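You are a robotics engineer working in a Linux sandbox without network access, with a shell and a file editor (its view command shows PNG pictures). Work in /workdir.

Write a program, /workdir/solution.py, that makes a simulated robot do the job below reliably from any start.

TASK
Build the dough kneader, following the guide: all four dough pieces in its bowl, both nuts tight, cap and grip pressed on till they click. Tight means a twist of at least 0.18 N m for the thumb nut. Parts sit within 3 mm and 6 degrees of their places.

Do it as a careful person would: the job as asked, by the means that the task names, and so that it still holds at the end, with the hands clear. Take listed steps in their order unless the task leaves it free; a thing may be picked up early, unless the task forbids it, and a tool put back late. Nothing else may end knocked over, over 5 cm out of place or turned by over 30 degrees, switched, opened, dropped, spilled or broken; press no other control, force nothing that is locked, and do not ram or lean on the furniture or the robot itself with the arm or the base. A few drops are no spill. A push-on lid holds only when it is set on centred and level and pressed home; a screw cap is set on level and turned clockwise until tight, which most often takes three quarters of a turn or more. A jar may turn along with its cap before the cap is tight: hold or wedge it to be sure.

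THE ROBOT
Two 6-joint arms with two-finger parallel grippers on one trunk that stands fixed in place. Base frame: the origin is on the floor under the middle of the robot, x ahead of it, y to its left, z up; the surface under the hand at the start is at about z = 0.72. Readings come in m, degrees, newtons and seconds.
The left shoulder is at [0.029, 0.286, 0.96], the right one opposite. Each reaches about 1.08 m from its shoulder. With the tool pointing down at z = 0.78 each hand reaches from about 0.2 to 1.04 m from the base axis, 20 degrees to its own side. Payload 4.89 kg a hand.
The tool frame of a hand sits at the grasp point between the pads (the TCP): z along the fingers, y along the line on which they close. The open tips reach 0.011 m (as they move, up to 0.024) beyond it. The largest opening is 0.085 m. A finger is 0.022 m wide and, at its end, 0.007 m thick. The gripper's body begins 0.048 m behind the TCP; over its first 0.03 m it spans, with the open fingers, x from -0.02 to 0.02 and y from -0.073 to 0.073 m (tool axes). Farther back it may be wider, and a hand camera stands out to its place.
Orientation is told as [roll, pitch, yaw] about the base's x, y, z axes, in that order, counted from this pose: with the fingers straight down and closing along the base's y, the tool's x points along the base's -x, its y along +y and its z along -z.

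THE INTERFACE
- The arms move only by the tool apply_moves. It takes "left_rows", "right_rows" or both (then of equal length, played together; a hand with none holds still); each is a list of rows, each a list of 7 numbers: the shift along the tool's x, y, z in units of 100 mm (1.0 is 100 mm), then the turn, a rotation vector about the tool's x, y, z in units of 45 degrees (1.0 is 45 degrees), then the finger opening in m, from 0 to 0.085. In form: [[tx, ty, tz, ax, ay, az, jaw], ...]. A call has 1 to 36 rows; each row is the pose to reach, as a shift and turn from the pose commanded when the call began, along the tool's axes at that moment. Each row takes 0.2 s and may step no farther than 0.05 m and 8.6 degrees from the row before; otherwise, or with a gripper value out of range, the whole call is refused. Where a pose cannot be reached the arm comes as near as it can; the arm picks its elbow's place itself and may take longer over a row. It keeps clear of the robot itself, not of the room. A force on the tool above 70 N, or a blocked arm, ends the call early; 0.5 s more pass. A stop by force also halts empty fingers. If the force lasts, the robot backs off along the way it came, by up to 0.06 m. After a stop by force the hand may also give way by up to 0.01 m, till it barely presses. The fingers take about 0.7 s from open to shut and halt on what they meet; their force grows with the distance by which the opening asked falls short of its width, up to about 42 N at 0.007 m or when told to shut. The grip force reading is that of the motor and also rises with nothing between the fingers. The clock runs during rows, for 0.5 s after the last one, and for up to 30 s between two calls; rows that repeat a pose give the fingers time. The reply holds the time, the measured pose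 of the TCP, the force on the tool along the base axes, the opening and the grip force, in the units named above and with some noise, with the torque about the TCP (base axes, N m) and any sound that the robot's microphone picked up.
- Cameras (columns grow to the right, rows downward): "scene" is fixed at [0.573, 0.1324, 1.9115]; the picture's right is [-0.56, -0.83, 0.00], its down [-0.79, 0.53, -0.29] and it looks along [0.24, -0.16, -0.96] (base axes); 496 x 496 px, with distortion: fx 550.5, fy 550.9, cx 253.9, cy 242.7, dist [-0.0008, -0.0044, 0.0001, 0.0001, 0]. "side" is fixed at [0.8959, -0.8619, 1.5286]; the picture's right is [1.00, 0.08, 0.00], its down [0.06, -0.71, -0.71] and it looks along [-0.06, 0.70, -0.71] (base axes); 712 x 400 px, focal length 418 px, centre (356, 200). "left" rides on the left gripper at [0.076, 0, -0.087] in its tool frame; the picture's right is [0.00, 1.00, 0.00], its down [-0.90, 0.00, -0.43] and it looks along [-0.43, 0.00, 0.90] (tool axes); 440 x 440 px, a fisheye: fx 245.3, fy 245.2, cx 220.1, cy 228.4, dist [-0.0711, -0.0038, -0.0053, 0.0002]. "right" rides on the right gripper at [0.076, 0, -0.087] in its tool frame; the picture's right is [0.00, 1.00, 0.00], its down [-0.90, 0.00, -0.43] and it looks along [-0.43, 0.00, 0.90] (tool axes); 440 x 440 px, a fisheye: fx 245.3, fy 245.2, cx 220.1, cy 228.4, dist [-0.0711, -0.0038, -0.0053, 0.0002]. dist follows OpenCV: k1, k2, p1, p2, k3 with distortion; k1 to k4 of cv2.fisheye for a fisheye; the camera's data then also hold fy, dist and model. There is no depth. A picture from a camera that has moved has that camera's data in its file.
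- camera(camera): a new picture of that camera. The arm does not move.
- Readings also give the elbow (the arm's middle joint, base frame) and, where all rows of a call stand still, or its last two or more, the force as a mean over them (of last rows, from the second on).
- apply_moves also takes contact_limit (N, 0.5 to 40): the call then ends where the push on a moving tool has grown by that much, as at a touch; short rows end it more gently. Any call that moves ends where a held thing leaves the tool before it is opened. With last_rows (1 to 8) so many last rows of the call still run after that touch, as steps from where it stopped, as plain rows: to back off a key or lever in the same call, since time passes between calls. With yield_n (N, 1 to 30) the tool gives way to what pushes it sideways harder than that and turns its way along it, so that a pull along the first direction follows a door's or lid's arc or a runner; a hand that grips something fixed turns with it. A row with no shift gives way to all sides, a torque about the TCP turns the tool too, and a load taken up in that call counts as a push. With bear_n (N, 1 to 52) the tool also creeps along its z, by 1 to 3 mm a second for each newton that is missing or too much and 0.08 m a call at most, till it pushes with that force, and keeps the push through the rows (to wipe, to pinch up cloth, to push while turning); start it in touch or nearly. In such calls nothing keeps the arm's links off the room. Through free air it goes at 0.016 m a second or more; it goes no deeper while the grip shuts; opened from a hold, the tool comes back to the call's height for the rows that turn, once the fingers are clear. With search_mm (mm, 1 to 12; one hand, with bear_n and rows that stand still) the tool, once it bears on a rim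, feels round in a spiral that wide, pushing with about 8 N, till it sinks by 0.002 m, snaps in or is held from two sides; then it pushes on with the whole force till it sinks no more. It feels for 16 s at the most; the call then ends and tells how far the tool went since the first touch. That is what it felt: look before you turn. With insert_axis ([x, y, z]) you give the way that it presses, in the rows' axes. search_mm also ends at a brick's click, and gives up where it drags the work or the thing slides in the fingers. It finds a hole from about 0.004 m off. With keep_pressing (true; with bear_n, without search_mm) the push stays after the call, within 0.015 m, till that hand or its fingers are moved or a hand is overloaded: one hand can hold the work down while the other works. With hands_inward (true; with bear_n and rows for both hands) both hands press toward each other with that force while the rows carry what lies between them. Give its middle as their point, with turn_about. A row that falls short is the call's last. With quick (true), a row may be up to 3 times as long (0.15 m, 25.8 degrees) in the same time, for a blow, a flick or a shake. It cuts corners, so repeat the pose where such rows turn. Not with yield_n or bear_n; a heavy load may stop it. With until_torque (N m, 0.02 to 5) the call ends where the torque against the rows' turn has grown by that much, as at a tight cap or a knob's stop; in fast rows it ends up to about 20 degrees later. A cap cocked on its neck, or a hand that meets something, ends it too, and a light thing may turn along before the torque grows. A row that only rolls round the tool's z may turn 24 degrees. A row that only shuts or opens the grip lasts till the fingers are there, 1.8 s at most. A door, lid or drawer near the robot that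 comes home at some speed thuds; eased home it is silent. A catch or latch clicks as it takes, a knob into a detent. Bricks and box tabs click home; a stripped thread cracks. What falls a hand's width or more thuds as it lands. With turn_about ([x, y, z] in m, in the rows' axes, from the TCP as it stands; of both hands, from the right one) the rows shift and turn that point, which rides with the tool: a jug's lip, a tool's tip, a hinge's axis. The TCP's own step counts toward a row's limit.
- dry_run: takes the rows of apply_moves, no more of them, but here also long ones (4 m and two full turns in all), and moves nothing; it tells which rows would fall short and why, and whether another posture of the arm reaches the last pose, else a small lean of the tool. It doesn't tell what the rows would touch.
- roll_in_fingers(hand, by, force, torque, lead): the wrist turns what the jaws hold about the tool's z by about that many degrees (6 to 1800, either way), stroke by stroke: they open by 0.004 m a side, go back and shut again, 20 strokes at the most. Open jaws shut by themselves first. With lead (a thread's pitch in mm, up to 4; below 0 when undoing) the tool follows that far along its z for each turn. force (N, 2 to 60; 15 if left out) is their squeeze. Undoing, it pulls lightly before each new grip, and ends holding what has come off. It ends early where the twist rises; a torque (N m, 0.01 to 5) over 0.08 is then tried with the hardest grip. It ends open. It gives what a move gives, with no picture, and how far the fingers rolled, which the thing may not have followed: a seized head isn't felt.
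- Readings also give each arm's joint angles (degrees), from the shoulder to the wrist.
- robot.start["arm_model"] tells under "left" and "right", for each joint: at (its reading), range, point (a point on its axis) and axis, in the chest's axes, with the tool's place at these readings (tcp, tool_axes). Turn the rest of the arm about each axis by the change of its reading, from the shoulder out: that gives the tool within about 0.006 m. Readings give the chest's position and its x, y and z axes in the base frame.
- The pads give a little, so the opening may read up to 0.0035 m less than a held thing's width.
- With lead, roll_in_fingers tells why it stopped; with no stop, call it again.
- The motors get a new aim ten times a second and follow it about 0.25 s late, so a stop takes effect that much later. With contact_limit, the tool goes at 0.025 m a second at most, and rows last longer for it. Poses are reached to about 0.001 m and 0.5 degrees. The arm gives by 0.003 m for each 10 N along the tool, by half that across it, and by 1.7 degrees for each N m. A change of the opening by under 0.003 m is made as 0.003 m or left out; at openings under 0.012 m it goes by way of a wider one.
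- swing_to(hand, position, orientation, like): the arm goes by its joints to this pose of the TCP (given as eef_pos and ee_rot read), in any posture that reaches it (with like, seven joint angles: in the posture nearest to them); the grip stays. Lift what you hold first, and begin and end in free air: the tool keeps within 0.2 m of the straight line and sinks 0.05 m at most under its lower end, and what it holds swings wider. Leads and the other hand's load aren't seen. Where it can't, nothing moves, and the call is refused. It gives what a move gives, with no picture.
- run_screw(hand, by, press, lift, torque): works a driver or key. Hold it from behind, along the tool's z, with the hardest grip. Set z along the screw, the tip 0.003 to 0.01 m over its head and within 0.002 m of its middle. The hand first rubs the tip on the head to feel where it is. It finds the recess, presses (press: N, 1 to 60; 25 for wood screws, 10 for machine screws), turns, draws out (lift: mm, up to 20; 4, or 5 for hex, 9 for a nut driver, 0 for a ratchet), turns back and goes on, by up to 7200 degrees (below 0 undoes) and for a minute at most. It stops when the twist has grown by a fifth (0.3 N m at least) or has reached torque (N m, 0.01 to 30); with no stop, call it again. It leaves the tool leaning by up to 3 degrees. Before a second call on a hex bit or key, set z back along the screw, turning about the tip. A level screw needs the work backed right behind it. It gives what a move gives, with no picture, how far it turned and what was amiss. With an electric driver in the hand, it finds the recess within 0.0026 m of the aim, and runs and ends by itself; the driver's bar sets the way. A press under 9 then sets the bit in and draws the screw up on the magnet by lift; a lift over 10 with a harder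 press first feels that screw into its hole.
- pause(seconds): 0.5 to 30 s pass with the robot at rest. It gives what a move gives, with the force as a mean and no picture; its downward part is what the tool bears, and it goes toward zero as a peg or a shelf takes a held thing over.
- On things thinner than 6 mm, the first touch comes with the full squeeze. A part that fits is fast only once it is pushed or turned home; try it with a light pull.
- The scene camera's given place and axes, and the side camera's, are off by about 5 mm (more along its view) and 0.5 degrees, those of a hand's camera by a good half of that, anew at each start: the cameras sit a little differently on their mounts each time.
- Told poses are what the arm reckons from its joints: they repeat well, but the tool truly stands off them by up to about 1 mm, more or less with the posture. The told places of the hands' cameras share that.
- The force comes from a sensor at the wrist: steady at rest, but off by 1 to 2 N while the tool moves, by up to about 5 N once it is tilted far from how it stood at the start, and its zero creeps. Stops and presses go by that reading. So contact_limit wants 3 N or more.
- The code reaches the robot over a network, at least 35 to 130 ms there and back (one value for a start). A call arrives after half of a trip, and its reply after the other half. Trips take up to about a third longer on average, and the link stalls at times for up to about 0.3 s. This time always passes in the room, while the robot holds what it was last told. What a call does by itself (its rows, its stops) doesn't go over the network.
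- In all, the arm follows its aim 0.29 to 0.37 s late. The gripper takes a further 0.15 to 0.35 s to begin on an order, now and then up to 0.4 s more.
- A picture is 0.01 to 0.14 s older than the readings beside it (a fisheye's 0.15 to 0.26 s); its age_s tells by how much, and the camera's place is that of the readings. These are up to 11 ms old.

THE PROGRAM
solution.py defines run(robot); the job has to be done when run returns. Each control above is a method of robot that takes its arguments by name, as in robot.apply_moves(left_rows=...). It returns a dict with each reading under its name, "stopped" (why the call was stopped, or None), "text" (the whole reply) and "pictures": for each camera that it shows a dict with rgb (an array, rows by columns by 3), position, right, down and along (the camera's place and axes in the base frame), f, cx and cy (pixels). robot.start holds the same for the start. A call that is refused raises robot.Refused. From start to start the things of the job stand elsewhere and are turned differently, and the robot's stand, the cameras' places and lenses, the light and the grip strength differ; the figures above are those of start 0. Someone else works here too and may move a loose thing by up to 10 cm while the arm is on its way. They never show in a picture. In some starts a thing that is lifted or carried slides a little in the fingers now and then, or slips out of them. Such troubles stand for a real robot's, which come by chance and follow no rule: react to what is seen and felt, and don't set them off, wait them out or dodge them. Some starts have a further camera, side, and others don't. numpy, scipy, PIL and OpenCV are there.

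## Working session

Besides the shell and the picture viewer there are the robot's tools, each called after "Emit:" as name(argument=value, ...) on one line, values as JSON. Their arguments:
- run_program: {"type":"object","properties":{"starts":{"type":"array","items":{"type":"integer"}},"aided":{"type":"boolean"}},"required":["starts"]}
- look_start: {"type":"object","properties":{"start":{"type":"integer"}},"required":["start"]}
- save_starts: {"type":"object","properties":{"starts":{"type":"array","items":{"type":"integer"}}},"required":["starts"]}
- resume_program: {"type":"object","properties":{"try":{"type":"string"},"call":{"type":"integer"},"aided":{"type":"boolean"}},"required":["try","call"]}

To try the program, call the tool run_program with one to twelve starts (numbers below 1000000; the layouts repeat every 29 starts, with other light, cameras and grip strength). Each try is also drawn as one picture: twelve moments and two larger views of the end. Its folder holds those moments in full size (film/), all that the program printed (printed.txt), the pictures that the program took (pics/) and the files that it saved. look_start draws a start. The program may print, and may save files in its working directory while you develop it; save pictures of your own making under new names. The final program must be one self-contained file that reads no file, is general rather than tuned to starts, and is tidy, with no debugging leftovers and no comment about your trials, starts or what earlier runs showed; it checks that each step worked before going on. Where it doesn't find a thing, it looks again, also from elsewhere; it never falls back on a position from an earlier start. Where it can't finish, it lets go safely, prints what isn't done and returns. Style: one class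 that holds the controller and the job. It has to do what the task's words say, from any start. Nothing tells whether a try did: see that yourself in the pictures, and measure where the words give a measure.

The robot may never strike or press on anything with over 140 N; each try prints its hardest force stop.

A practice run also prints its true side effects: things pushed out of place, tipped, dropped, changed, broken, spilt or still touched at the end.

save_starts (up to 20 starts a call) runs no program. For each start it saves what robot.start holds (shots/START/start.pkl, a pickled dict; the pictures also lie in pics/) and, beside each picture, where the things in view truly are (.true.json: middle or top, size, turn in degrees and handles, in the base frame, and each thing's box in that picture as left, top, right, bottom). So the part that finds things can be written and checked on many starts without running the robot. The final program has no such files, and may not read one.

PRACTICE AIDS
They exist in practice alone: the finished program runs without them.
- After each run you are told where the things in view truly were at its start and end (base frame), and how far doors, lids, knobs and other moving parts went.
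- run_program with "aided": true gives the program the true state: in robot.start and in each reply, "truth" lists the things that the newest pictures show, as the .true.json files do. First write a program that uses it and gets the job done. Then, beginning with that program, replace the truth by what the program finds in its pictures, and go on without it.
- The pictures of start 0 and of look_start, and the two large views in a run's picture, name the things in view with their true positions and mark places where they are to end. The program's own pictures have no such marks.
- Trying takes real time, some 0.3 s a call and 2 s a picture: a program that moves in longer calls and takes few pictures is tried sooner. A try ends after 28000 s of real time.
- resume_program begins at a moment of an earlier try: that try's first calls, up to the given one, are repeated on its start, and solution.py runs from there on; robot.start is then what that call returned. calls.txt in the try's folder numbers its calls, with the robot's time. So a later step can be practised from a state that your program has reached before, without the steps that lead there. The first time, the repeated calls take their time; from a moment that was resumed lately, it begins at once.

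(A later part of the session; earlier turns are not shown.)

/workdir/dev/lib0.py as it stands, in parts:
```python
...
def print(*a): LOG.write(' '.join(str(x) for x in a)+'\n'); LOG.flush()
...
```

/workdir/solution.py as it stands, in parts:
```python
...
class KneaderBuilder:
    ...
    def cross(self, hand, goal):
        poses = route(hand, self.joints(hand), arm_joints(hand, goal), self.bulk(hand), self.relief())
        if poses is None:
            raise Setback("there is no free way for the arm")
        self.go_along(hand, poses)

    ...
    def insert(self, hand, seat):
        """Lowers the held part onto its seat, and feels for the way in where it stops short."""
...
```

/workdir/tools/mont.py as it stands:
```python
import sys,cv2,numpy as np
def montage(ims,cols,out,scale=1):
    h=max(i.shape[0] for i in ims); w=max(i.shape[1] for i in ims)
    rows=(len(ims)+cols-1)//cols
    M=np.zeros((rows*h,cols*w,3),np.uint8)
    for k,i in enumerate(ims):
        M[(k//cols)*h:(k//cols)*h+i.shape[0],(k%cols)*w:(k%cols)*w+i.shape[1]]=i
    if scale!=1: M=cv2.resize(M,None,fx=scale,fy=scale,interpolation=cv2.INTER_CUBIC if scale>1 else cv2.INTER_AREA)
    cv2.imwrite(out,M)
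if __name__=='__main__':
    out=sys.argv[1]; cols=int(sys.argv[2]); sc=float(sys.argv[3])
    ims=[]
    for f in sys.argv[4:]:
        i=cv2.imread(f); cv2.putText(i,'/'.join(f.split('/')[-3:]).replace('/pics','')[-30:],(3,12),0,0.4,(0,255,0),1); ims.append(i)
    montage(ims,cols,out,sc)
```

Emit:
run_program(starts=[359,360,361,362,363,364,365,366,367,368,369,370])

```text
start 359: the program ran to its end; ended at 1763 s after 616 calls; force stops 0; side effects: none; picture: runs/060_start359/film.png
truly, at the start (base frame, m): kneader base middle [0.822, -0.05, 0.798], turned -90.0 degrees; kneader bowl middle [0.882, 0.205, 0.769], turned -90.0 degrees; dough paddle middle [0.917, -0.275, 0.797], turned -90.0 degrees; dough piece middle [0.675, 0.366, 0.745], turned 36.0 degrees; dough piece middle [0.596, 0.295, 0.735], turned 61.0 degrees; dough piece middle [0.668, 0.155, 0.745], turned -151.0 degrees; dough piece middle [0.699, -0.061, 0.745], turned 45.0 degrees; cross bar middle [0.822, -0.34, 0.735], turned -90.0 degrees; brass bush middle [0.735, -0.504, 0.734], turned -159.0 degrees; crank arm middle [0.658, -0.203, 0.747], turned -30.0 degrees; thumb nut middle [0.969, -0.393, 0.738], turned 80.0 degrees; thumb nut middle [0.917, -0.45, 0.738], turned -90.0 degrees; red cap middle [0.685, -0.413, 0.736], turned 103.0 degrees; wooden grip middle [0.765, 0.449, 0.732], turned 113.0 degrees
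truly, at the end (base frame, m): kneader base middle [0.817, -0.069, 0.798], turned -88.0 degrees; kneader bowl middle [0.818, -0.068, 0.789], turned -117.0 degrees; dough paddle middle [0.818, -0.068, 0.821], turned -88.0 degrees; dough piece middle [0.845, -0.047, 0.769], turned -80.0 degrees; dough piece middle [0.793, -0.09, 0.768], turned 114.0 degrees; dough piece middle [0.79, -0.042, 0.769], turned 164.0 degrees; dough piece middle [0.851, -0.093, 0.769], turned -15.0 degrees; cross bar middle [0.818, -0.068, 0.849], turned 92.0 degrees; brass bush middle [0.818, -0.068, 0.854], turned -52.0 degrees; crank arm middle [0.819, -0.099, 0.883], turned -88.0 degrees; thumb nut middle [0.822, -0.175, 0.864], turned 71.0 degrees; thumb nut middle [0.813, 0.037, 0.864], turned -65.0 degrees; red cap middle [0.818, -0.069, 0.889], turned 136.0 degrees; wooden grip middle [0.82, -0.13, 0.901], turned -61.0 degrees; napkin middle [0.612, 0.538, 0.72], its own corners [[0.478, 0.675, 0.721], [0.474, 0.415, 0.721], [0.737, 0.407, 0.721], [0.741, 0.667, 0.722]], 100% lying open; kitchen scale tare button middle [0.225, -0.639, 0.779], slid to -0.0 (shut 0.0, open 0.002)
truly, parts that move: kitchen scale tare button slides from 0 (shut) to 2 (open) mm: -0 at the start, -0 to -0 on the way, -0 at the end
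The kneader is built.

start 360: the program ran to its end; ended at 2066 s after 727 calls; force stops 0; side effects: none; picture: runs/060_start360/film.png
truly, at the start (base frame, m): kneader base middle [0.755, -0.153, 0.798], turned -91.0 degrees; kneader bowl middle [0.825, 0.13, 0.769], turned -94.0 degrees; dough paddle middle [0.867, -0.375, 0.797], turned -90.0 degrees; dough piece middle [0.595, 0.185, 0.74], turned 113.0 degrees; dough piece middle [0.622, 0.258, 0.745], turned 118.0 degrees; dough piece middle [0.617, 0.076, 0.745], turned -48.0 degrees; dough piece middle [0.592, -0.106, 0.74], turned -134.0 degrees; cross bar middle [0.772, -0.44, 0.735], turned -90.0 degrees; brass bush middle [0.526, -0.463, 0.73], turned -178.0 degrees; crank arm middle [0.579, -0.198, 0.743], turned -127.0 degrees; thumb nut middle [0.912, -0.469, 0.738], turned 48.0 degrees; thumb nut middle [0.933, -0.414, 0.738], turned -111.0 degrees; red cap middle [0.644, -0.572, 0.736], turned -112.0 degrees; wooden grip middle [0.849, 0.261, 0.741], turned -129.0 degrees; grey work board middle [0.772, -0.15, 0.724], turned -90.0 degrees
truly, at the end (base frame, m): kneader base middle [0.754, -0.153, 0.798], turned -91.0 degrees; kneader bowl middle [0.755, -0.152, 0.789], turned -127.0 degrees; dough paddle middle [0.755, -0.153, 0.821], turned -93.0 degrees; dough piece middle [0.733, -0.125, 0.769], turned 90.0 degrees; dough piece middle [0.729, -0.175, 0.769], turned 141.0 degrees; dough piece middle [0.782, -0.132, 0.769], turned -149.0 degrees; dough piece middle [0.779, -0.186, 0.769], turned 177.0 degrees; cross bar middle [0.755, -0.153, 0.849], turned 88.0 degrees; brass bush middle [0.755, -0.153, 0.854], turned -133.0 degrees; crank arm middle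 [0.753, -0.184, 0.883], turned -93.0 degrees; thumb nut middle [0.757, -0.047, 0.864], turned 69.0 degrees; thumb nut middle [0.752, -0.259, 0.864], turned 146.0 degrees; red cap middle [0.755, -0.154, 0.889], turned -67.0 degrees; wooden grip middle [0.752, -0.215, 0.901], turned 95.0 degrees; napkin middle [0.561, 0.439, 0.72], its own corners [[0.428, 0.575, 0.721], [0.424, 0.315, 0.721], [0.687, 0.308, 0.721], [0.691, 0.568, 0.722]], 100% lying open; kitchen scale tare button middle [0.175, -0.739, 0.779], slid to -0.0 (shut 0.0, open 0.002)
truly, parts that move: kitchen scale tare button slides from 0 (shut) to 2 (open) mm: -0 at the start, -0 to -0 on the way, -0 at the end
Setback: the nut slipped out of the fingers.
Setback: the nut has tumbled in the fingers.
The kneader is built.

start 361: the program ran to its end; ended at 1929 s after 690 calls; force stops 0; side effects: none; picture: runs/060_start361/film.png
truly, at the start (base frame, m): kneader base middle [0.846, -0.068, 0.798], turned 1.0 degrees; kneader bowl middle [0.932, 0.155, 0.769], turned -90.0 degrees; dough paddle middle [0.967, -0.325, 0.797], turned -90.0 degrees; dough piece middle [0.801, 0.191, 0.745], turned 109.0 degrees; dough piece middle [0.677, 0.199, 0.736], turned -166.0 degrees; dough piece middle [0.781, 0.108, 0.745], turned -125.0 degrees; dough piece middle [0.713, 0.067, 0.745], turned -52.0 degrees; cross bar middle [0.872, -0.39, 0.735], turned -90.0 degrees; brass bush middle [0.726, -0.399, 0.739], turned -136.0 degrees; crank arm middle [0.741, -0.187, 0.747], turned 177.0 degrees; thumb nut middle [0.979, -0.506, 0.738], turned -77.0 degrees; thumb nut middle [1.014, -0.45, 0.738], turned -50.0 degrees; red cap middle [0.633, -0.468, 0.727], turned 86.0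 degrees; wooden grip middle [0.956, 0.333, 0.741], turned 15.0 degrees
truly, at the end (base frame, m): kneader base middle [0.761, -0.071, 0.797], turned 2.0 degrees; kneader bowl middle [0.761, -0.07, 0.788], turned -110.0 degrees; dough paddle middle [0.761, -0.071, 0.82], turned 3.0 degrees; dough piece middle [0.728, -0.044, 0.767], turned 68.0 degrees; dough piece middle [0.791, -0.096, 0.768], turned 153.0 degrees; dough piece middle [0.734, -0.099, 0.767], turned -65.0 degrees; dough piece middle [0.788, -0.04, 0.768], turned 31.0 degrees; cross bar middle [0.761, -0.071, 0.848], turned 1.0 degrees; brass bush middle [0.761, -0.071, 0.853], turned -91.0 degrees; crank arm middle [0.792, -0.07, 0.882], turned 2.0 degrees; thumb nut middle [0.866, -0.068, 0.864], turned -65.0 degrees; thumb nut middle [0.654, -0.074, 0.861], turned -26.0 degrees; red cap middle [0.762, -0.071, 0.888], turned 119.0 degrees; wooden grip middle [0.823, -0.069, 0.9], turned -169.0 degrees; kitchen scale tare button middle [0.275, -0.689, 0.779], slid to -0.0 (shut 0.0, open 0.002); napkin middle [0.661, 0.489, 0.72], its own corners [[0.528, 0.625, 0.721], [0.524, 0.365, 0.721], [0.787, 0.358, 0.721], [0.791, 0.618, 0.722]], 100% lying open
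truly, parts that move: kitchen scale tare button slides from 0 (shut) to 2 (open) mm: -0 at the start, -0 to -0 on the way, -0 at the end
Setback: the bush slipped out of the fingers.
The kneader is built.

start 362: the program ran to its end; ended at 1914 s after 726 calls; force stops 0; side effects: none; picture: runs/060_start362/film.png
truly, at the start (base frame, m): kneader base middle [0.723, -0.185, 0.794], turned -5.0 degrees; kneader bowl middle [0.982, 0.105, 0.769], turned -90.0 degrees; dough paddle middle [1.017, -0.375, 0.797], turned -90.0 degrees; dough piece middle [0.661, 0.169, 0.736], turned -129.0 degrees; dough piece middle [0.797, 0.178, 0.745], turned 60.0 degrees; dough piece middle [0.822, 0.096, 0.745], turned 50.0 degrees; dough piece middle [0.811, -0.016, 0.745], turned 17.0 degrees; cross bar middle [0.914, -0.474, 0.735], turned 101.0 degrees; brass bush middle [0.738, -0.534, 0.734], turned -26.0 degrees; crank arm middle [0.763, -0.335, 0.747], turned -45.0 degrees; thumb nut middle [1.08, -0.533, 0.738], turned -42.0 degrees; thumb nut middle [1.075, -0.471, 0.738], turned -152.0 degrees; red cap middle [0.773, -0.627, 0.727], turned 143.0 degrees; wooden grip middle [0.933, 0.344, 0.732], turned -54.0 degrees
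truly, at the end (base frame, m): kneader base middle [0.722, -0.185, 0.794], turned -4.0 degrees; kneader bowl middle [0.721, -0.185, 0.785], turned -140.0 degrees; dough paddle middle [0.72, -0.185, 0.818], turned -3.0 degrees; dough piece middle [0.744, -0.211, 0.766], turned 163.0 degrees; dough piece middle [0.693, -0.155, 0.764], turned 11.0 degrees; dough piece middle [0.748, -0.163, 0.767], turned 90.0 degrees; dough piece middle [0.689, -0.211, 0.764], turned 43.0 degrees; cross bar middle [0.719, -0.186, 0.845], turned 176.0 degrees; brass bush middle [0.719, -0.186, 0.851], turned 51.0 degrees; crank arm middle [0.748, -0.188, 0.881], turned -4.0 degrees; thumb nut middle [0.613, -0.177, 0.856], turned -38.0 degrees; thumb nut middle [0.824, -0.193, 0.865], turned -146.0 degrees; red cap middle [0.718, -0.186, 0.885], turned 98.0 degrees; wooden grip middle [0.779, -0.19, 0.899], turned -87.0 degrees; kitchen scale tare button middle [0.325, -0.739, 0.779], slid to -0.0 (shut 0.0, open 0.002); napkin middle [0.712, 0.438, 0.72], its own corners [[0.578, 0.575, 0.721], [0.574, 0.314, 0.721], [0.837, 0.307, 0.721], [0.841, 0.567, 0.722]], 100% lying open
truly, parts that move: kitchen scale tare button slides from 0 (shut) to 2 (open) mm: -0 at the start, -0 to -0 on the way, -0 at the end
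The kneader is built.

start 363: the program ran to its end; ended at 1998 s after 756 calls; force stops 0; side effects: none; picture: runs/060_start363/film.png
truly, at the start (base frame, m): kneader base middle [0.718, -0.134, 0.797], turned -176.0 degrees; kneader bowl middle [0.882, 0.155, 0.769], turned -90.0 degrees; dough paddle middle [0.917, -0.325, 0.797], turned -90.0 degrees; dough piece middle [0.755, 0.265, 0.745], turned 132.0 degrees; dough piece middle [0.62, 0.235, 0.737], turned -45.0 degrees; dough piece middle [0.755, 0.147, 0.745], turned -103.0 degrees; dough piece middle [0.675, 0.071, 0.745], turned -169.0 degrees; cross bar middle [0.838, -0.382, 0.735], turned -91.0 degrees; brass bush middle [0.687, -0.424, 0.739], turned 95.0 degrees; crank arm middle [0.684, -0.303, 0.747], turned 73.0 degrees; thumb nut middle [0.995, -0.514, 0.733], turned -175.0 degrees; thumb nut middle [0.933, -0.516, 0.738], turned -14.0 degrees; red cap middle [0.684, -0.589, 0.727], turned -54.0 degrees; wooden grip middle [0.68, 0.331, 0.741], turned 171.0 degrees
truly, at the end (base frame, m): kneader base middle [0.718, -0.134, 0.797], turned -176.0 degrees; kneader bowl middle [0.719, -0.133, 0.788], turned -107.0 degrees; dough paddle middle [0.718, -0.133, 0.82], turned 3.0 degrees; dough piece middle [0.689, -0.162, 0.767], turned 179.0 degrees; dough piece middle [0.682, -0.109, 0.767], turned -57.0 degrees; dough piece middle [0.744, -0.103, 0.768], turned -53.0 degrees; dough piece middle [0.752, -0.155, 0.768], turned 178.0 degrees; cross bar middle [0.717, -0.133, 0.848], turned 4.0 degrees; brass bush middle [0.718, -0.133, 0.853], turned 130.0 degrees; crank arm middle [0.748, -0.131, 0.882], turned 4.0 degrees; thumb nut middle [0.823, -0.126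, 0.864], turned -164.0 degrees; thumb nut middle [0.611, -0.141, 0.861], turned 1.0 degrees; red cap middle [0.718, -0.133, 0.888], turned 44.0 degrees; wooden grip middle [0.779, -0.128, 0.9], turned -54.0 degrees; napkin middle [0.611, 0.489, 0.72], its own corners [[0.478, 0.625, 0.721], [0.474, 0.365, 0.721], [0.737, 0.358, 0.721], [0.741, 0.618, 0.722]], 100% lying open; kitchen scale tare button middle [0.225, -0.689, 0.779], slid to -0.0 (shut 0.0, open 0.002)
truly, parts that move: kitchen scale tare button slides from 0 (shut) to 2 (open) mm: -0 at the start, -0 to -0 on the way, -0 at the end
Setback: the grip slipped out of the fingers.
The kneader is built.

start 364: the program ran to its end; ended at 2079 s after 790 calls; force stops 0; side effects: none; picture: runs/060_start364/film.png
truly, at the start (base frame, m): kneader base middle [0.732, -0.066, 0.795], turned 0.0 degrees; kneader bowl middle [0.982, 0.205, 0.769], turned -90.0 degrees; dough paddle middle [1.017, -0.275, 0.797], turned -90.0 degrees; dough piece middle [0.85, 0.367, 0.745], turned 175.0 degrees; dough piece middle [0.832, 0.22, 0.745], turned -136.0 degrees; dough piece middle [0.745, 0.185, 0.74], turned 16.0 degrees; dough piece middle [0.899, 0.051, 0.745], turned -102.0 degrees; cross bar middle [0.922, -0.34, 0.735], turned -90.0 degrees; brass bush middle [0.702, -0.411, 0.73], turned -108.0 degrees; crank arm middle [0.78, -0.24, 0.747], turned 138.0 degrees; thumb nut middle [1.064, -0.346, 0.738], turned 71.0 degrees; thumb nut middle [1.037, -0.399, 0.738], turned -156.0 degrees; red cap middle [0.82, -0.401, 0.736], turned 80.0 degrees; wooden grip middle [0.975, 0.388, 0.741], turned 176.0 degrees
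truly, at the end (base frame, m): kneader base middle [0.732, -0.067, 0.795], turned 0.0 degrees; kneader bowl middle [0.732, -0.066, 0.786], turned -158.0 degrees; dough paddle middle [0.731, -0.066, 0.818], turned 1.0 degrees; dough piece middle [0.759, -0.04, 0.767], turned -162.0 degrees; dough piece middle [0.706, -0.036, 0.764], turned 149.0 degrees; dough piece middle [0.71, -0.1, 0.765], turned -82.0 degrees; dough piece middle [0.756, -0.093, 0.767], turned -136.0 degrees; cross bar middle [0.73, -0.067, 0.846], turned 0.0 degrees; brass bush middle [0.729, -0.066, 0.851], turned -7.0 degrees; crank arm middle [0.759, -0.066, 0.881], turned 1.0 degrees; thumb nut middle [0.623, -0.067, 0.855], turned 73.0 degrees; thumb nut middle [0.835, -0.067, 0.866], turned -152.0 degrees; red cap middle [0.729, -0.067, 0.885], turned 98.0 degrees; wooden grip middle [0.789, -0.066, 0.9], turned 64.0 degrees; kitchen scale tare button middle [0.325, -0.639, 0.779], slid to -0.0 (shut 0.0, open 0.002); kitchen scale middle [0.38, -0.725, 0.769], turned 180.0 degrees
truly, parts that move: kitchen scale tare button slides from 0 (shut) to 2 (open) mm: -0 at the start, -0 to -0 on the way, -0 at the end
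The kneader is built.

start 365: the program ran to its end; ended at 1745 s after 615 calls; force stops 0; side effects: none; picture: runs/060_start365/film.png
truly, at the start (base frame, m): kneader base middle [0.745, -0.061, 0.795], turned 3.0 degrees; kneader bowl middle [0.968, 0.239, 0.769], turned 81.0 degrees; dough paddle middle [1.017, -0.275, 0.797], turned -90.0 degrees; dough piece middle [0.795, 0.276, 0.745], turned 63.0 degrees; dough piece middle [0.709, 0.274, 0.736], turned -65.0 degrees; dough piece middle [0.822, 0.196, 0.745], turned 50.0 degrees; dough piece middle [0.83, 0.108, 0.745], turned -96.0 degrees; cross bar middle [0.922, -0.34, 0.735], turned -90.0 degrees; brass bush middle [0.758, -0.537, 0.73], turned -148.0 degrees; crank arm middle [0.745, -0.202, 0.745], turned 46.0 degrees; thumb nut middle [1.049, -0.462, 0.738], turned 161.0 degrees; thumb nut middle [1.066, -0.411, 0.738], turned 32.0 degrees; red cap middle [0.765, -0.449, 0.736], turned -82.0 degrees; wooden grip middle [0.773, 0.378, 0.741], turned -16.0 degrees
truly, at the end (base frame, m): kneader base middle [0.744, -0.061, 0.795], turned 3.0 degrees; kneader bowl middle [0.745, -0.061, 0.786], turned 37.0 degrees; dough paddle middle [0.743, -0.062, 0.818], turned 3.0 degrees; dough piece middle [0.775, -0.037, 0.768], turned 93.0 degrees; dough piece middle [0.724, -0.094, 0.765], turned -160.0 degrees; dough piece middle [0.768, -0.087, 0.768], turned 25.0 degrees; dough piece middle [0.714, -0.036, 0.765], turned -152.0 degrees; cross bar middle [0.74, -0.063, 0.846], turned 3.0 degrees; brass bush middle [0.741, -0.062, 0.852], turned -57.0 degrees; crank arm middle [0.77, -0.061, 0.882], turned 3.0 degrees; thumb nut middle [0.635, -0.067, 0.856], turned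 159.0 degrees; thumb nut middle [0.846, -0.056, 0.867], turned 35.0 degrees; red cap middle [0.74, -0.062, 0.886], turned -50.0 degrees; wooden grip middle [0.8, -0.06, 0.902], turned 2.0 degrees; kitchen scale tare button middle [0.325, -0.639, 0.779], slid to -0.0 (shut 0.0, open 0.002); kitchen scale middle [0.38, -0.725, 0.769], turned 180.0 degrees
truly, parts that move: kitchen scale tare button slides from 0 (shut) to 2 (open) mm: -0 at the start, -0 to -0 on the way, -0 at the end
The kneader is built.

start 366: the program ran to its end; ended at 1787 s after 658 calls; force stops 0; side effects: none; picture: runs/060_start366/film.png
truly, at the start (base frame, m): kneader base middle [0.756, -0.138, 0.797], turned -17.0 degrees; kneader bowl middle [0.932, 0.155, 0.769], turned -90.0 degrees; dough paddle middle [0.967, -0.325, 0.797], turned -90.0 degrees; dough piece middle [0.694, 0.318, 0.74], turned 169.0 degrees; dough piece middle [0.714, 0.219, 0.745], turned -4.0 degrees; dough piece middle [0.772, 0.146, 0.745], turned 50.0 degrees; dough piece middle [0.729, 0.01, 0.745], turned 102.0 degrees; cross bar middle [0.88, -0.405, 0.735], turned -86.0 degrees; brass bush middle [0.645, -0.456, 0.73], turned -130.0 degrees; crank arm middle [0.696, -0.295, 0.745], turned -172.0 degrees; thumb nut middle [0.972, -0.422, 0.738], turned 138.0 degrees; thumb nut middle [1.031, -0.442, 0.738], turned -171.0 degrees; red cap middle [0.753, -0.518, 0.736], turned 104.0 degrees; wooden grip middle [0.749, 0.353, 0.732], turned 98.0 degrees
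truly, at the end (base frame, m): kneader base middle [0.755, -0.138, 0.797], turned -17.0 degrees; kneader bowl middle [0.755, -0.138, 0.788], turned -119.0 degrees; dough paddle middle [0.755, -0.138, 0.82], turned -16.0 degrees; dough piece middle [0.736, -0.109, 0.767], turned 101.0 degrees; dough piece middle [0.717, -0.155, 0.767], turned 38.0 degrees; dough piece middle [0.785, -0.121, 0.768], turned 106.0 degrees; dough piece middle [0.77, -0.172, 0.768], turned 44.0 degrees; cross bar middle [0.756, -0.139, 0.848], turned -16.0 degrees; brass bush middle [0.755, -0.138, 0.853], turned -99.0 degrees; crank arm middle [0.785, -0.146, 0.882], turned -16.0 degrees; thumb nut middle [0.653, -0.108, 0.861], turned 144.0 degrees; thumb nut middle [0.856, -0.169, 0.864], turned 2.0 degrees; red cap middle [0.756, -0.138, 0.888], turned 131.0 degrees; wooden grip middle [0.814, -0.155, 0.9], turned 163.0 degrees; kitchen scale tare button middle [0.275, -0.689, 0.779], slid to -0.0 (shut 0.0, open 0.002); napkin middle [0.662, 0.488, 0.72], its own corners [[0.528, 0.625, 0.721], [0.524, 0.364, 0.721], [0.787, 0.357, 0.721], [0.791, 0.617, 0.722]], 100% lying open
truly, parts that move: kitchen scale tare button slides from 0 (shut) to 2 (open) mm: -0 at the start, -0 to -0 on the way, -0 at the end
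The kneader is built.

start 367: the program ran to its end; ended at 1620 s after 561 calls; force stops 0; side effects: none; picture: runs/060_start367/film.png
truly, at the start (base frame, m): kneader base middle [0.785, -0.052, 0.798], turned -28.0 degrees; kneader bowl middle [0.882, 0.205, 0.769], turned -90.0 degrees; dough paddle middle [0.917, -0.275, 0.797], turned -90.0 degrees; dough piece middle [0.664, 0.297, 0.745], turned 101.0 degrees; dough piece middle [0.583, 0.227, 0.736], turned -67.0 degrees; dough piece middle [0.749, 0.163, 0.745], turned 7.0 degrees; dough piece middle [0.644, 0.113, 0.74], turned 11.0 degrees; cross bar middle [0.822, -0.34, 0.735], turned -90.0 degrees; brass bush middle [0.601, -0.355, 0.73], turned 149.0 degrees; crank arm middle [0.724, -0.243, 0.747], turned 55.0 degrees; thumb nut middle [0.969, -0.302, 0.738], turned -25.0 degrees; thumb nut middle [0.967, -0.459, 0.738], turned -20.0 degrees; red cap middle [0.58, -0.503, 0.727], turned -42.0 degrees; wooden grip middle [0.844, 0.318, 0.741], turned -6.0 degrees
truly, at the end (base frame, m): kneader base middle [0.785, -0.052, 0.798], turned -28.0 degrees; kneader bowl middle [0.786, -0.051, 0.789], turned -95.0 degrees; dough paddle middle [0.785, -0.052, 0.821], turned -28.0 degrees; dough piece middle [0.825, -0.045, 0.769], turned 102.0 degrees; dough piece middle [0.777, -0.013, 0.769], turned -129.0 degrees; dough piece middle [0.8, -0.09, 0.769], turned -49.0 degrees; dough piece middle [0.752, -0.06, 0.769], turned 24.0 degrees; cross bar middle [0.784, -0.052, 0.849], turned -28.0 degrees; brass bush middle [0.785, -0.052, 0.854], turned -149.0 degrees; crank arm middle [0.812, -0.067, 0.883], turned -29.0 degrees; thumb nut middle [0.691, -0.003, 0.864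], turned -18.0 degrees; thumb nut middle [0.879, -0.102, 0.864], turned -3.0 degrees; red cap middle [0.786, -0.052, 0.889], turned -28.0 degrees; wooden grip middle [0.839, -0.082, 0.901], turned -11.0 degrees; napkin middle [0.612, 0.538, 0.72], its own corners [[0.478, 0.675, 0.721], [0.474, 0.415, 0.721], [0.737, 0.407, 0.721], [0.741, 0.667, 0.722]], 100% lying open; kitchen scale tare button middle [0.225, -0.639, 0.779], slid to -0.0 (shut 0.0, open 0.002)
truly, parts that move: kitchen scale tare button slides from 0 (shut) to 2 (open) mm: -0 at the start, -0 to -0 on the way, -0 at the end
The kneader is built.

start 368: the program ran to its end; ended at 1806 s after 650 calls; force stops 0; side effects: none; picture: runs/060_start368/film.png
truly, at the start (base frame, m): kneader base middle [0.822, -0.1, 0.798], turned -90.0 degrees; kneader bowl middle [0.882, 0.155, 0.769], turned -90.0 degrees; dough paddle middle [0.917, -0.325, 0.797], turned -90.0 degrees; dough piece middle [0.74, 0.19, 0.745], turned 9.0 degrees; dough piece middle [0.599, 0.182, 0.736], turned 73.0 degrees; dough piece middle [0.663, 0.135, 0.745], turned -97.0 degrees; dough piece middle [0.593, -0.039, 0.736], turned 9.0 degrees; cross bar middle [0.891, -0.432, 0.735], turned 180.0 degrees; brass bush middle [0.588, -0.453, 0.73], turned 52.0 degrees; crank arm middle [0.618, -0.117, 0.743], turned 10.0 degrees; thumb nut middle [0.983, -0.496, 0.738], turned 69.0 degrees; thumb nut middle [1.006, -0.357, 0.733], turned 111.0 degrees; red cap middle [0.636, -0.598, 0.727], turned -50.0 degrees; wooden grip middle [0.783, 0.327, 0.741], turned 7.0 degrees
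truly, at the end (base frame, m): kneader base middle [0.822, -0.1, 0.798], turned -90.0 degrees; kneader bowl middle [0.822, -0.099, 0.789], turned -56.0 degrees; dough paddle middle [0.822, -0.099, 0.821], turned -90.0 degrees; dough piece middle [0.846, -0.076, 0.769], turned -76.0 degrees; dough piece middle [0.796, -0.121, 0.769], turned 121.0 degrees; dough piece middle [0.794, -0.071, 0.769], turned -111.0 degrees; dough piece middle [0.855, -0.122, 0.769], turned -57.0 degrees; cross bar middle [0.823, -0.099, 0.849], turned -90.0 degrees; brass bush middle [0.822, -0.099, 0.854], turned 87.0 degrees; crank arm middle [0.822, -0.13, 0.883], turned -89.0 degrees; thumb nut middle [0.822, 0.006, 0.864], turned 66.0 degrees; thumb nut middle [0.822, -0.206, 0.864], turned 58.0 degrees; red cap middle [0.822, -0.1, 0.889], turned 114.0 degrees; wooden grip middle [0.823, -0.161, 0.901], turned -9.0 degrees; napkin middle [0.611, 0.489, 0.72], its own corners [[0.478, 0.625, 0.721], [0.474, 0.365, 0.721], [0.737, 0.358, 0.721], [0.741, 0.618, 0.722]], 100% lying open; kitchen scale tare button middle [0.225, -0.689, 0.779], slid to -0.0 (shut 0.0, open 0.002)
truly, parts that move: kitchen scale tare button slides from 0 (shut) to 2 (open) mm: -0 at the start, -0 to -0 on the way, -0 at the end
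The kneader is built.

start 369: the program ran to its end; ended at 1772 s after 637 calls; force stops 0; side effects: none; picture: runs/060_start369/film.png
truly, at the start (base frame, m): kneader base middle [0.722, -0.068, 0.797], turned -11.0 degrees; kneader bowl middle [0.882, 0.155, 0.769], turned -90.0 degrees; dough paddle middle [0.917, -0.325, 0.797], turned -90.0 degrees; dough piece middle [0.643, 0.155, 0.74], turned -33.0 degrees; dough piece middle [0.756, 0.229, 0.745], turned -178.0 degrees; dough piece middle [0.722, 0.146, 0.745], turned 50.0 degrees; dough piece middle [0.73, 0.074, 0.745], turned 120.0 degrees; cross bar middle [0.825, -0.431, 0.735], turned -78.0 degrees; brass bush middle [0.577, -0.381, 0.73], turned 145.0 degrees; crank arm middle [0.636, -0.233, 0.742], turned 97.0 degrees; thumb nut middle [1.007, -0.348, 0.733], turned 83.0 degrees; thumb nut middle [1.006, -0.49, 0.733], turned 89.0 degrees; red cap middle [0.708, -0.539, 0.736], turned -55.0 degrees; wooden grip middle [0.841, 0.271, 0.741], turned -4.0 degrees
truly, at the end (base frame, m): kneader base middle [0.722, -0.068, 0.797], turned -11.0 degrees; kneader bowl middle [0.723, -0.068, 0.788], turned -116.0 degrees; dough paddle middle [0.722, -0.068, 0.82], turned -11.0 degrees; dough piece middle [0.693, -0.086, 0.767], turned 19.0 degrees; dough piece middle [0.699, -0.034, 0.768], turned 130.0 degrees; dough piece middle [0.74, -0.103, 0.768], turned -1.0 degrees; dough piece middle [0.755, -0.043, 0.768], turned -162.0 degrees; cross bar middle [0.721, -0.068, 0.848], turned -11.0 degrees; brass bush middle [0.722, -0.068, 0.853], turned -103.0 degrees; crank arm middle [0.751, -0.074, 0.882], turned -11.0 degrees; thumb nut middle [0.617, -0.049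, 0.861], turned 111.0 degrees; thumb nut middle [0.825, -0.088, 0.864], turned 18.0 degrees; red cap middle [0.722, -0.068, 0.888], turned -20.0 degrees; wooden grip middle [0.782, -0.08, 0.9], turned 169.0 degrees; napkin middle [0.611, 0.489, 0.72], its own corners [[0.478, 0.625, 0.721], [0.474, 0.365, 0.721], [0.737, 0.358, 0.721], [0.741, 0.618, 0.722]], 100% lying open; kitchen scale tare button middle [0.225, -0.689, 0.779], slid to -0.0 (shut 0.0, open 0.002)
truly, parts that move: kitchen scale tare button slides from 0 (shut) to 2 (open) mm: -0 at the start, -0 to -0 on the way, -0 at the end
The kneader is built.

start 370: the program ran to its end; ended at 1896 s after 709 calls; force stops 0; side effects: none; picture: runs/060_start370/film.png
truly, at the start (base frame, m): kneader base middle [0.767, -0.107, 0.798], turned -89.0 degrees; kneader bowl middle [0.824, 0.148, 0.769], turned -89.0 degrees; dough paddle middle [0.864, -0.332, 0.797], turned -89.0 degrees; dough piece middle [0.65, 0.233, 0.745], turned -79.0 degrees; dough piece middle [0.686, 0.147, 0.745], turned 95.0 degrees; dough piece middle [0.612, 0.109, 0.745], turned 162.0 degrees; dough piece middle [0.624, -0.182, 0.745], turned 169.0 degrees; cross bar middle [0.77, -0.397, 0.735], turned -89.0 degrees; brass bush middle [0.63, -0.437, 0.739], turned 157.0 degrees; crank arm middle [0.588, -0.278, 0.745], turned -177.0 degrees; thumb nut middle [0.916, -0.384, 0.738], turned 128.0 degrees; thumb nut middle [0.88, -0.527, 0.738], turned 169.0 degrees; red cap middle [0.678, -0.4, 0.736], turned -167.0 degrees; wooden grip middle [0.822, 0.394, 0.732], turned 62.0 degrees
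truly, at the end (base frame, m): kneader base middle [0.767, -0.107, 0.798], turned -89.0 degrees; kneader bowl middle [0.766, -0.108, 0.789], turned -117.0 degrees; dough paddle middle [0.767, -0.108, 0.821], turned -89.0 degrees; dough piece middle [0.739, -0.081, 0.769], turned -116.0 degrees; dough piece middle [0.741, -0.137, 0.769], turned 157.0 degrees; dough piece middle [0.793, -0.075, 0.769], turned -134.0 degrees; dough piece middle [0.796, -0.132, 0.769], turned 113.0 degrees; cross bar middle [0.767, -0.109, 0.849], turned 90.0 degrees; brass bush middle [0.767, -0.108, 0.854], turned -173.0 degrees; crank arm middle [0.767, -0.138, 0.883], turned -89.0 degrees; thumb nut middle [0.766, -0.001, 0.864], turned 130.0 degrees; thumb nut middle [0.768, -0.213, 0.864], turned 177.0 degrees; red cap middle [0.767, -0.109, 0.889], turned -142.0 degrees; wooden grip middle [0.768, -0.169, 0.901], turned 140.0 degrees; napkin middle [0.562, 0.488, 0.72], its own corners [[0.428, 0.625, 0.721], [0.424, 0.365, 0.721], [0.687, 0.357, 0.721], [0.691, 0.617, 0.722]], 100% lying open; kitchen scale tare button middle [0.175, -0.689, 0.779], slid to -0.0 (shut 0.0, open 0.002)
truly, parts that move: kitchen scale tare button slides from 0 (shut) to 2 (open) mm: -0 at the start, -0 to -0 on the way, -0 at the end
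Setback: the bar has tumbled in the fingers.
Setback: the grip has tumbled in the fingers.
Setback: the grip slipped out of the fingers.
The kneader is built.
```

```bash
cd /workdir && cmp solution.py dev/solution_060.py && echo "solution.py is the tried build" && cat > /tmp/chk.py <<'E'
import numpy as np,sys,glob,cv2
sys.path.insert(0,'/workdir/tools')
from mont import montage
# mm: base, bowl, paddle, bar, bush, crank, nut, nut, cap, grip ; yaws: base, paddle, bar, crank
R={359:([817,-69,798],[818,-68,789],[818,-68,821],[818,-68,849],[818,-68,854],[819,-99,883],[822,-175,864],[813,37,864],[818,-69,889],[820,-130,901],(-88,-88,92,-88)),
360:([754,-153,798],[755,-152,789],[755,-153,821],[755,-153,849],[755,-153,854],[753,-184,883],[757,-47,864],[752,-259,864],[755,-154,889],[752,-215,901],(-91,-93,88,-93)),
361:([761,-71,797],[761,-70,788],[761,-71,820],[761,-71,848],[761,-71,853],[792,-70,882],[866,-68,864],[654,-74,861],[762,-71,888],[823,-69,900],(2,3,1,2)),
362:([722,-185,794],[721,-185,785],[720,-185,818],[719,-186,845],[719,-186,851],[748,-188,881],[613,-177,856],[824,-193,865],[718,-186,885],[779,-190,899],(-4,-3,176,-4)),
363:([718,-134,797],[719,-133,788],[718,-133,820],[717,-133,848],[718,-133,853],[748,-131,882],[823,-126,864],[611,-141,861],[718,-133,888],[779,-128,900],(-176,3,4,4)),
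364:([732,-67,795],[732,-66,786],[731,-66,818],[730,-67,846],[729,-66,851],[759,-66,881],[623,-67,855],[835,-67,866],[729,-67,885],[789,-66,900],(0,1,0,1)),
365:([744,-61,795],[745,-61,786],[743,-62,818],[740,-63,846],[741,-62,852],[770,-61,882],[635,-67,856],[846,-56,867],[740,-62,886],[800,-60,902],(3,3,3,3)),
366:([755,-138,797],[755,-138,788],[755,-138,820],[756,-139,848],[755,-138,853],[785,-146,882],[653,-108,861],[856,-169,864],[756,-138,888],[814,-155,900],(-17,-16,-16,-16)),
367:([785,-52,798],[786,-51,789],[785,-52,821],[784,-52,849],[785,-52,854],[812,-67,883],[691,-3,864],[879,-102,864],[786,-52,889],[839,-82,901],(-28,-28,-28,-29)),
368:([822,-100,798],[822,-99,789],[822,-99,821],[823,-99,849],[822,-99,854],[822,-130,883],[822,6,864],[822,-206,864],[822,-100,889],[823,-161,901],(-90,-90,-90,-89)),
369:([722,-68,797],[723,-68,788],[722,-68,820],[721,-68,848],[722,-68,853],[751,-74,882],[617,-49,861],[825,-88,864],[722,-68,888],[782,-80,900],(-11,-11,-11,-11)),
370:([767,-107,798],[766,-108,789],[767,-108,821],[767,-109,849],[767,-108,854],[767,-138,883],[766,-1,864],[768,-213,864],[767,-109,889],[768,-169,901],(-89,-89,90,-89))}
N=dict(bowl=(0,-9),paddle=(0,23),bar=(0,51),bush=(0,56),crank=(30,85),nut1=(106,66),nut2=(106,66),cap=(0,91),grip=(61,103))
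for s,r in R.items():
    P=np.array(r[:10],float); x=P[6]-P[7]; x/=np.linalg.norm(x); z=np.array([0,0,1.])-x*x[2]; z/=np.linalg.norm(z); y=np.cross(z,x)
    L=(P[1:]-P[0])@np.array([x,y,z]).T
    e={k:np.linalg.norm([abs(l[0])-a,l[1],l[2]-h]) for (k,(a,h)),l in zip(N.items(),L)}
    k=max(e,key=e.get); print(s,f'worst {k} {e[k]:.1f} mm; worst turn',max(abs((a-r[10][0]+90)%180-90) for a in r[10][1:]),'deg; cap/grip height',L[7][2].round(1),L[8][2].round(1))
ims=[]
for s in R:
    f=sorted(glob.glob(f'/workdir/runs/060_start{s}/pics/*.png'),key=lambda f:int(f.split('/')[-1].split('_')[0]))[-1]
    i=cv2.imread(f); cv2.putText(i,str(s),(3,16),0,0.6,(0,255,0),1); ims.append(i)
montage(ims,4,'/workdir/v/a.png',0.85)
E
python /tmp/chk.py
```

```text
solution.py is the tried build
359 worst bowl 1.4 mm; worst turn 0 deg; cap/grip height 91.0 103.0
360 worst bowl 1.4 mm; worst turn 2 deg; cap/grip height 91.0 103.0
361 worst grip 2.6 mm; worst turn 1 deg; cap/grip height 91.0 102.1
362 worst bush 1.7 mm; worst turn 1 deg; cap/grip height 91.1 102.5
363 worst grip 2.6 mm; worst turn 1 deg; cap/grip height 91.0 102.1
364 worst grip 2.0 mm; worst turn 1 deg; cap/grip height 90.0 101.9
365 worst bar 2.3 mm; worst turn 0 deg; cap/grip height 91.1 103.9
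366 worst crank 2.5 mm; worst turn 1 deg; cap/grip height 91.0 102.1
367 worst grip 1.6 mm; worst turn 1 deg; cap/grip height 91.0 103.0
368 worst bar 1.4 mm; worst turn 1 deg; cap/grip height 91.0 103.0
369 worst grip 2.0 mm; worst turn 0 deg; cap/grip height 91.0 102.1
370 worst bar 2.0 mm; worst turn 1 deg; cap/grip height 91.0 103.0
```

View /workdir/v/a.png

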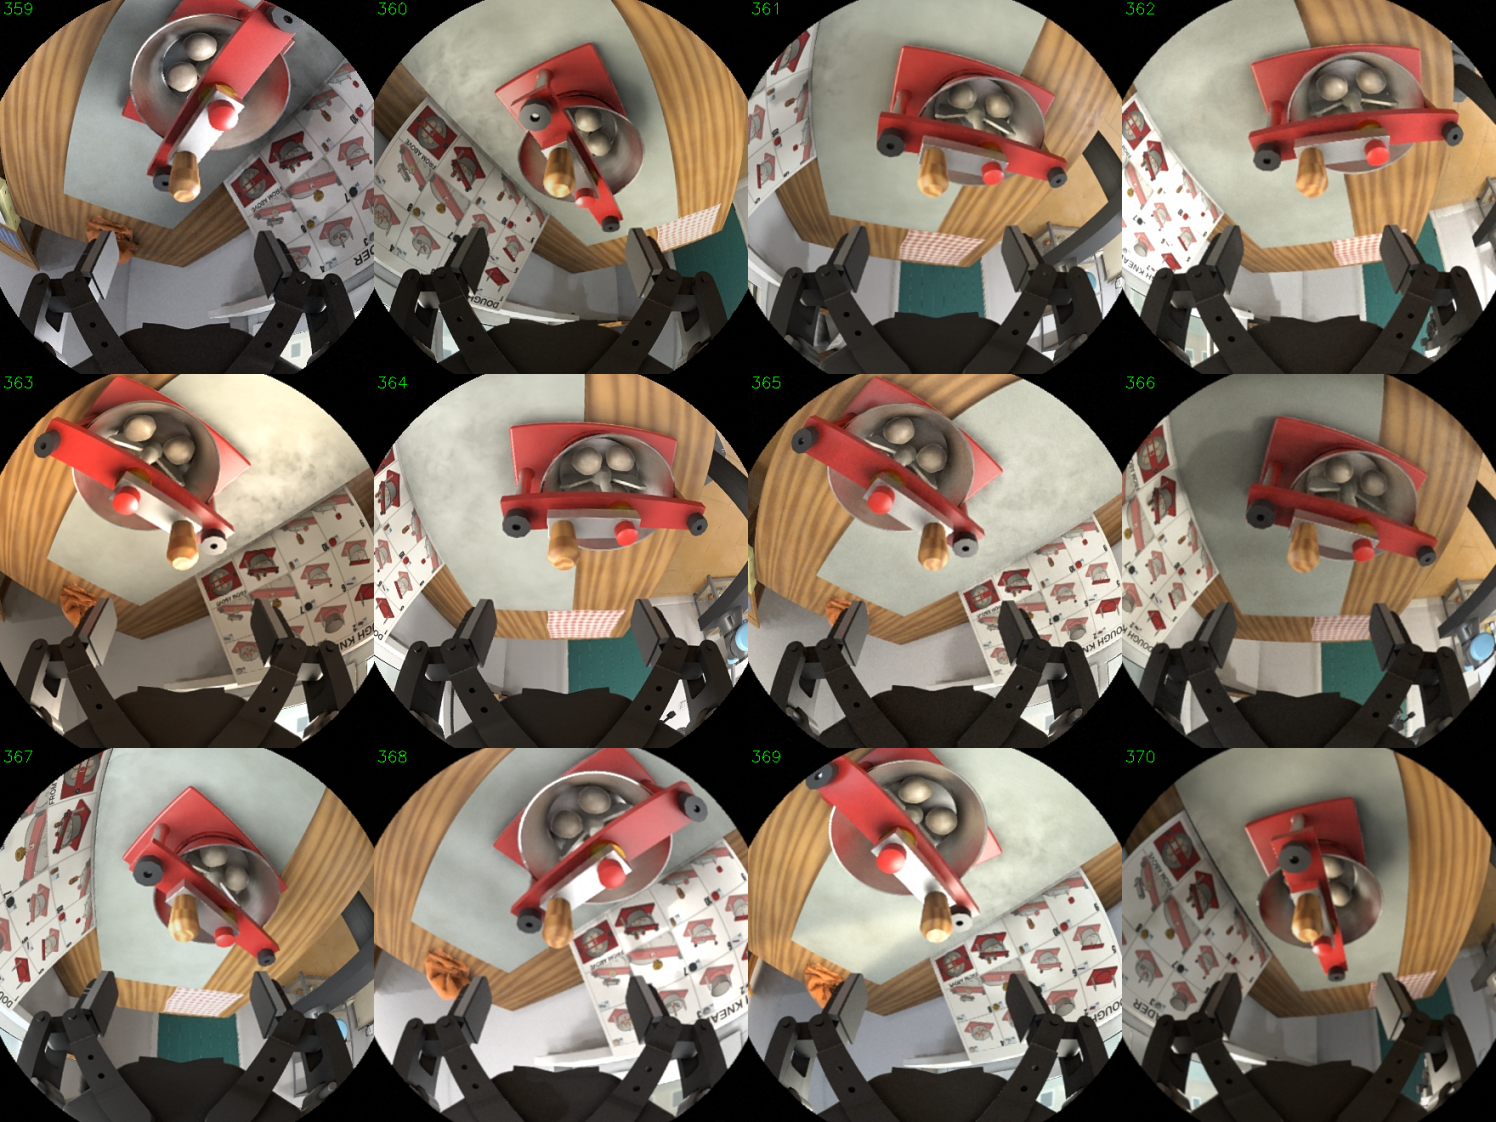

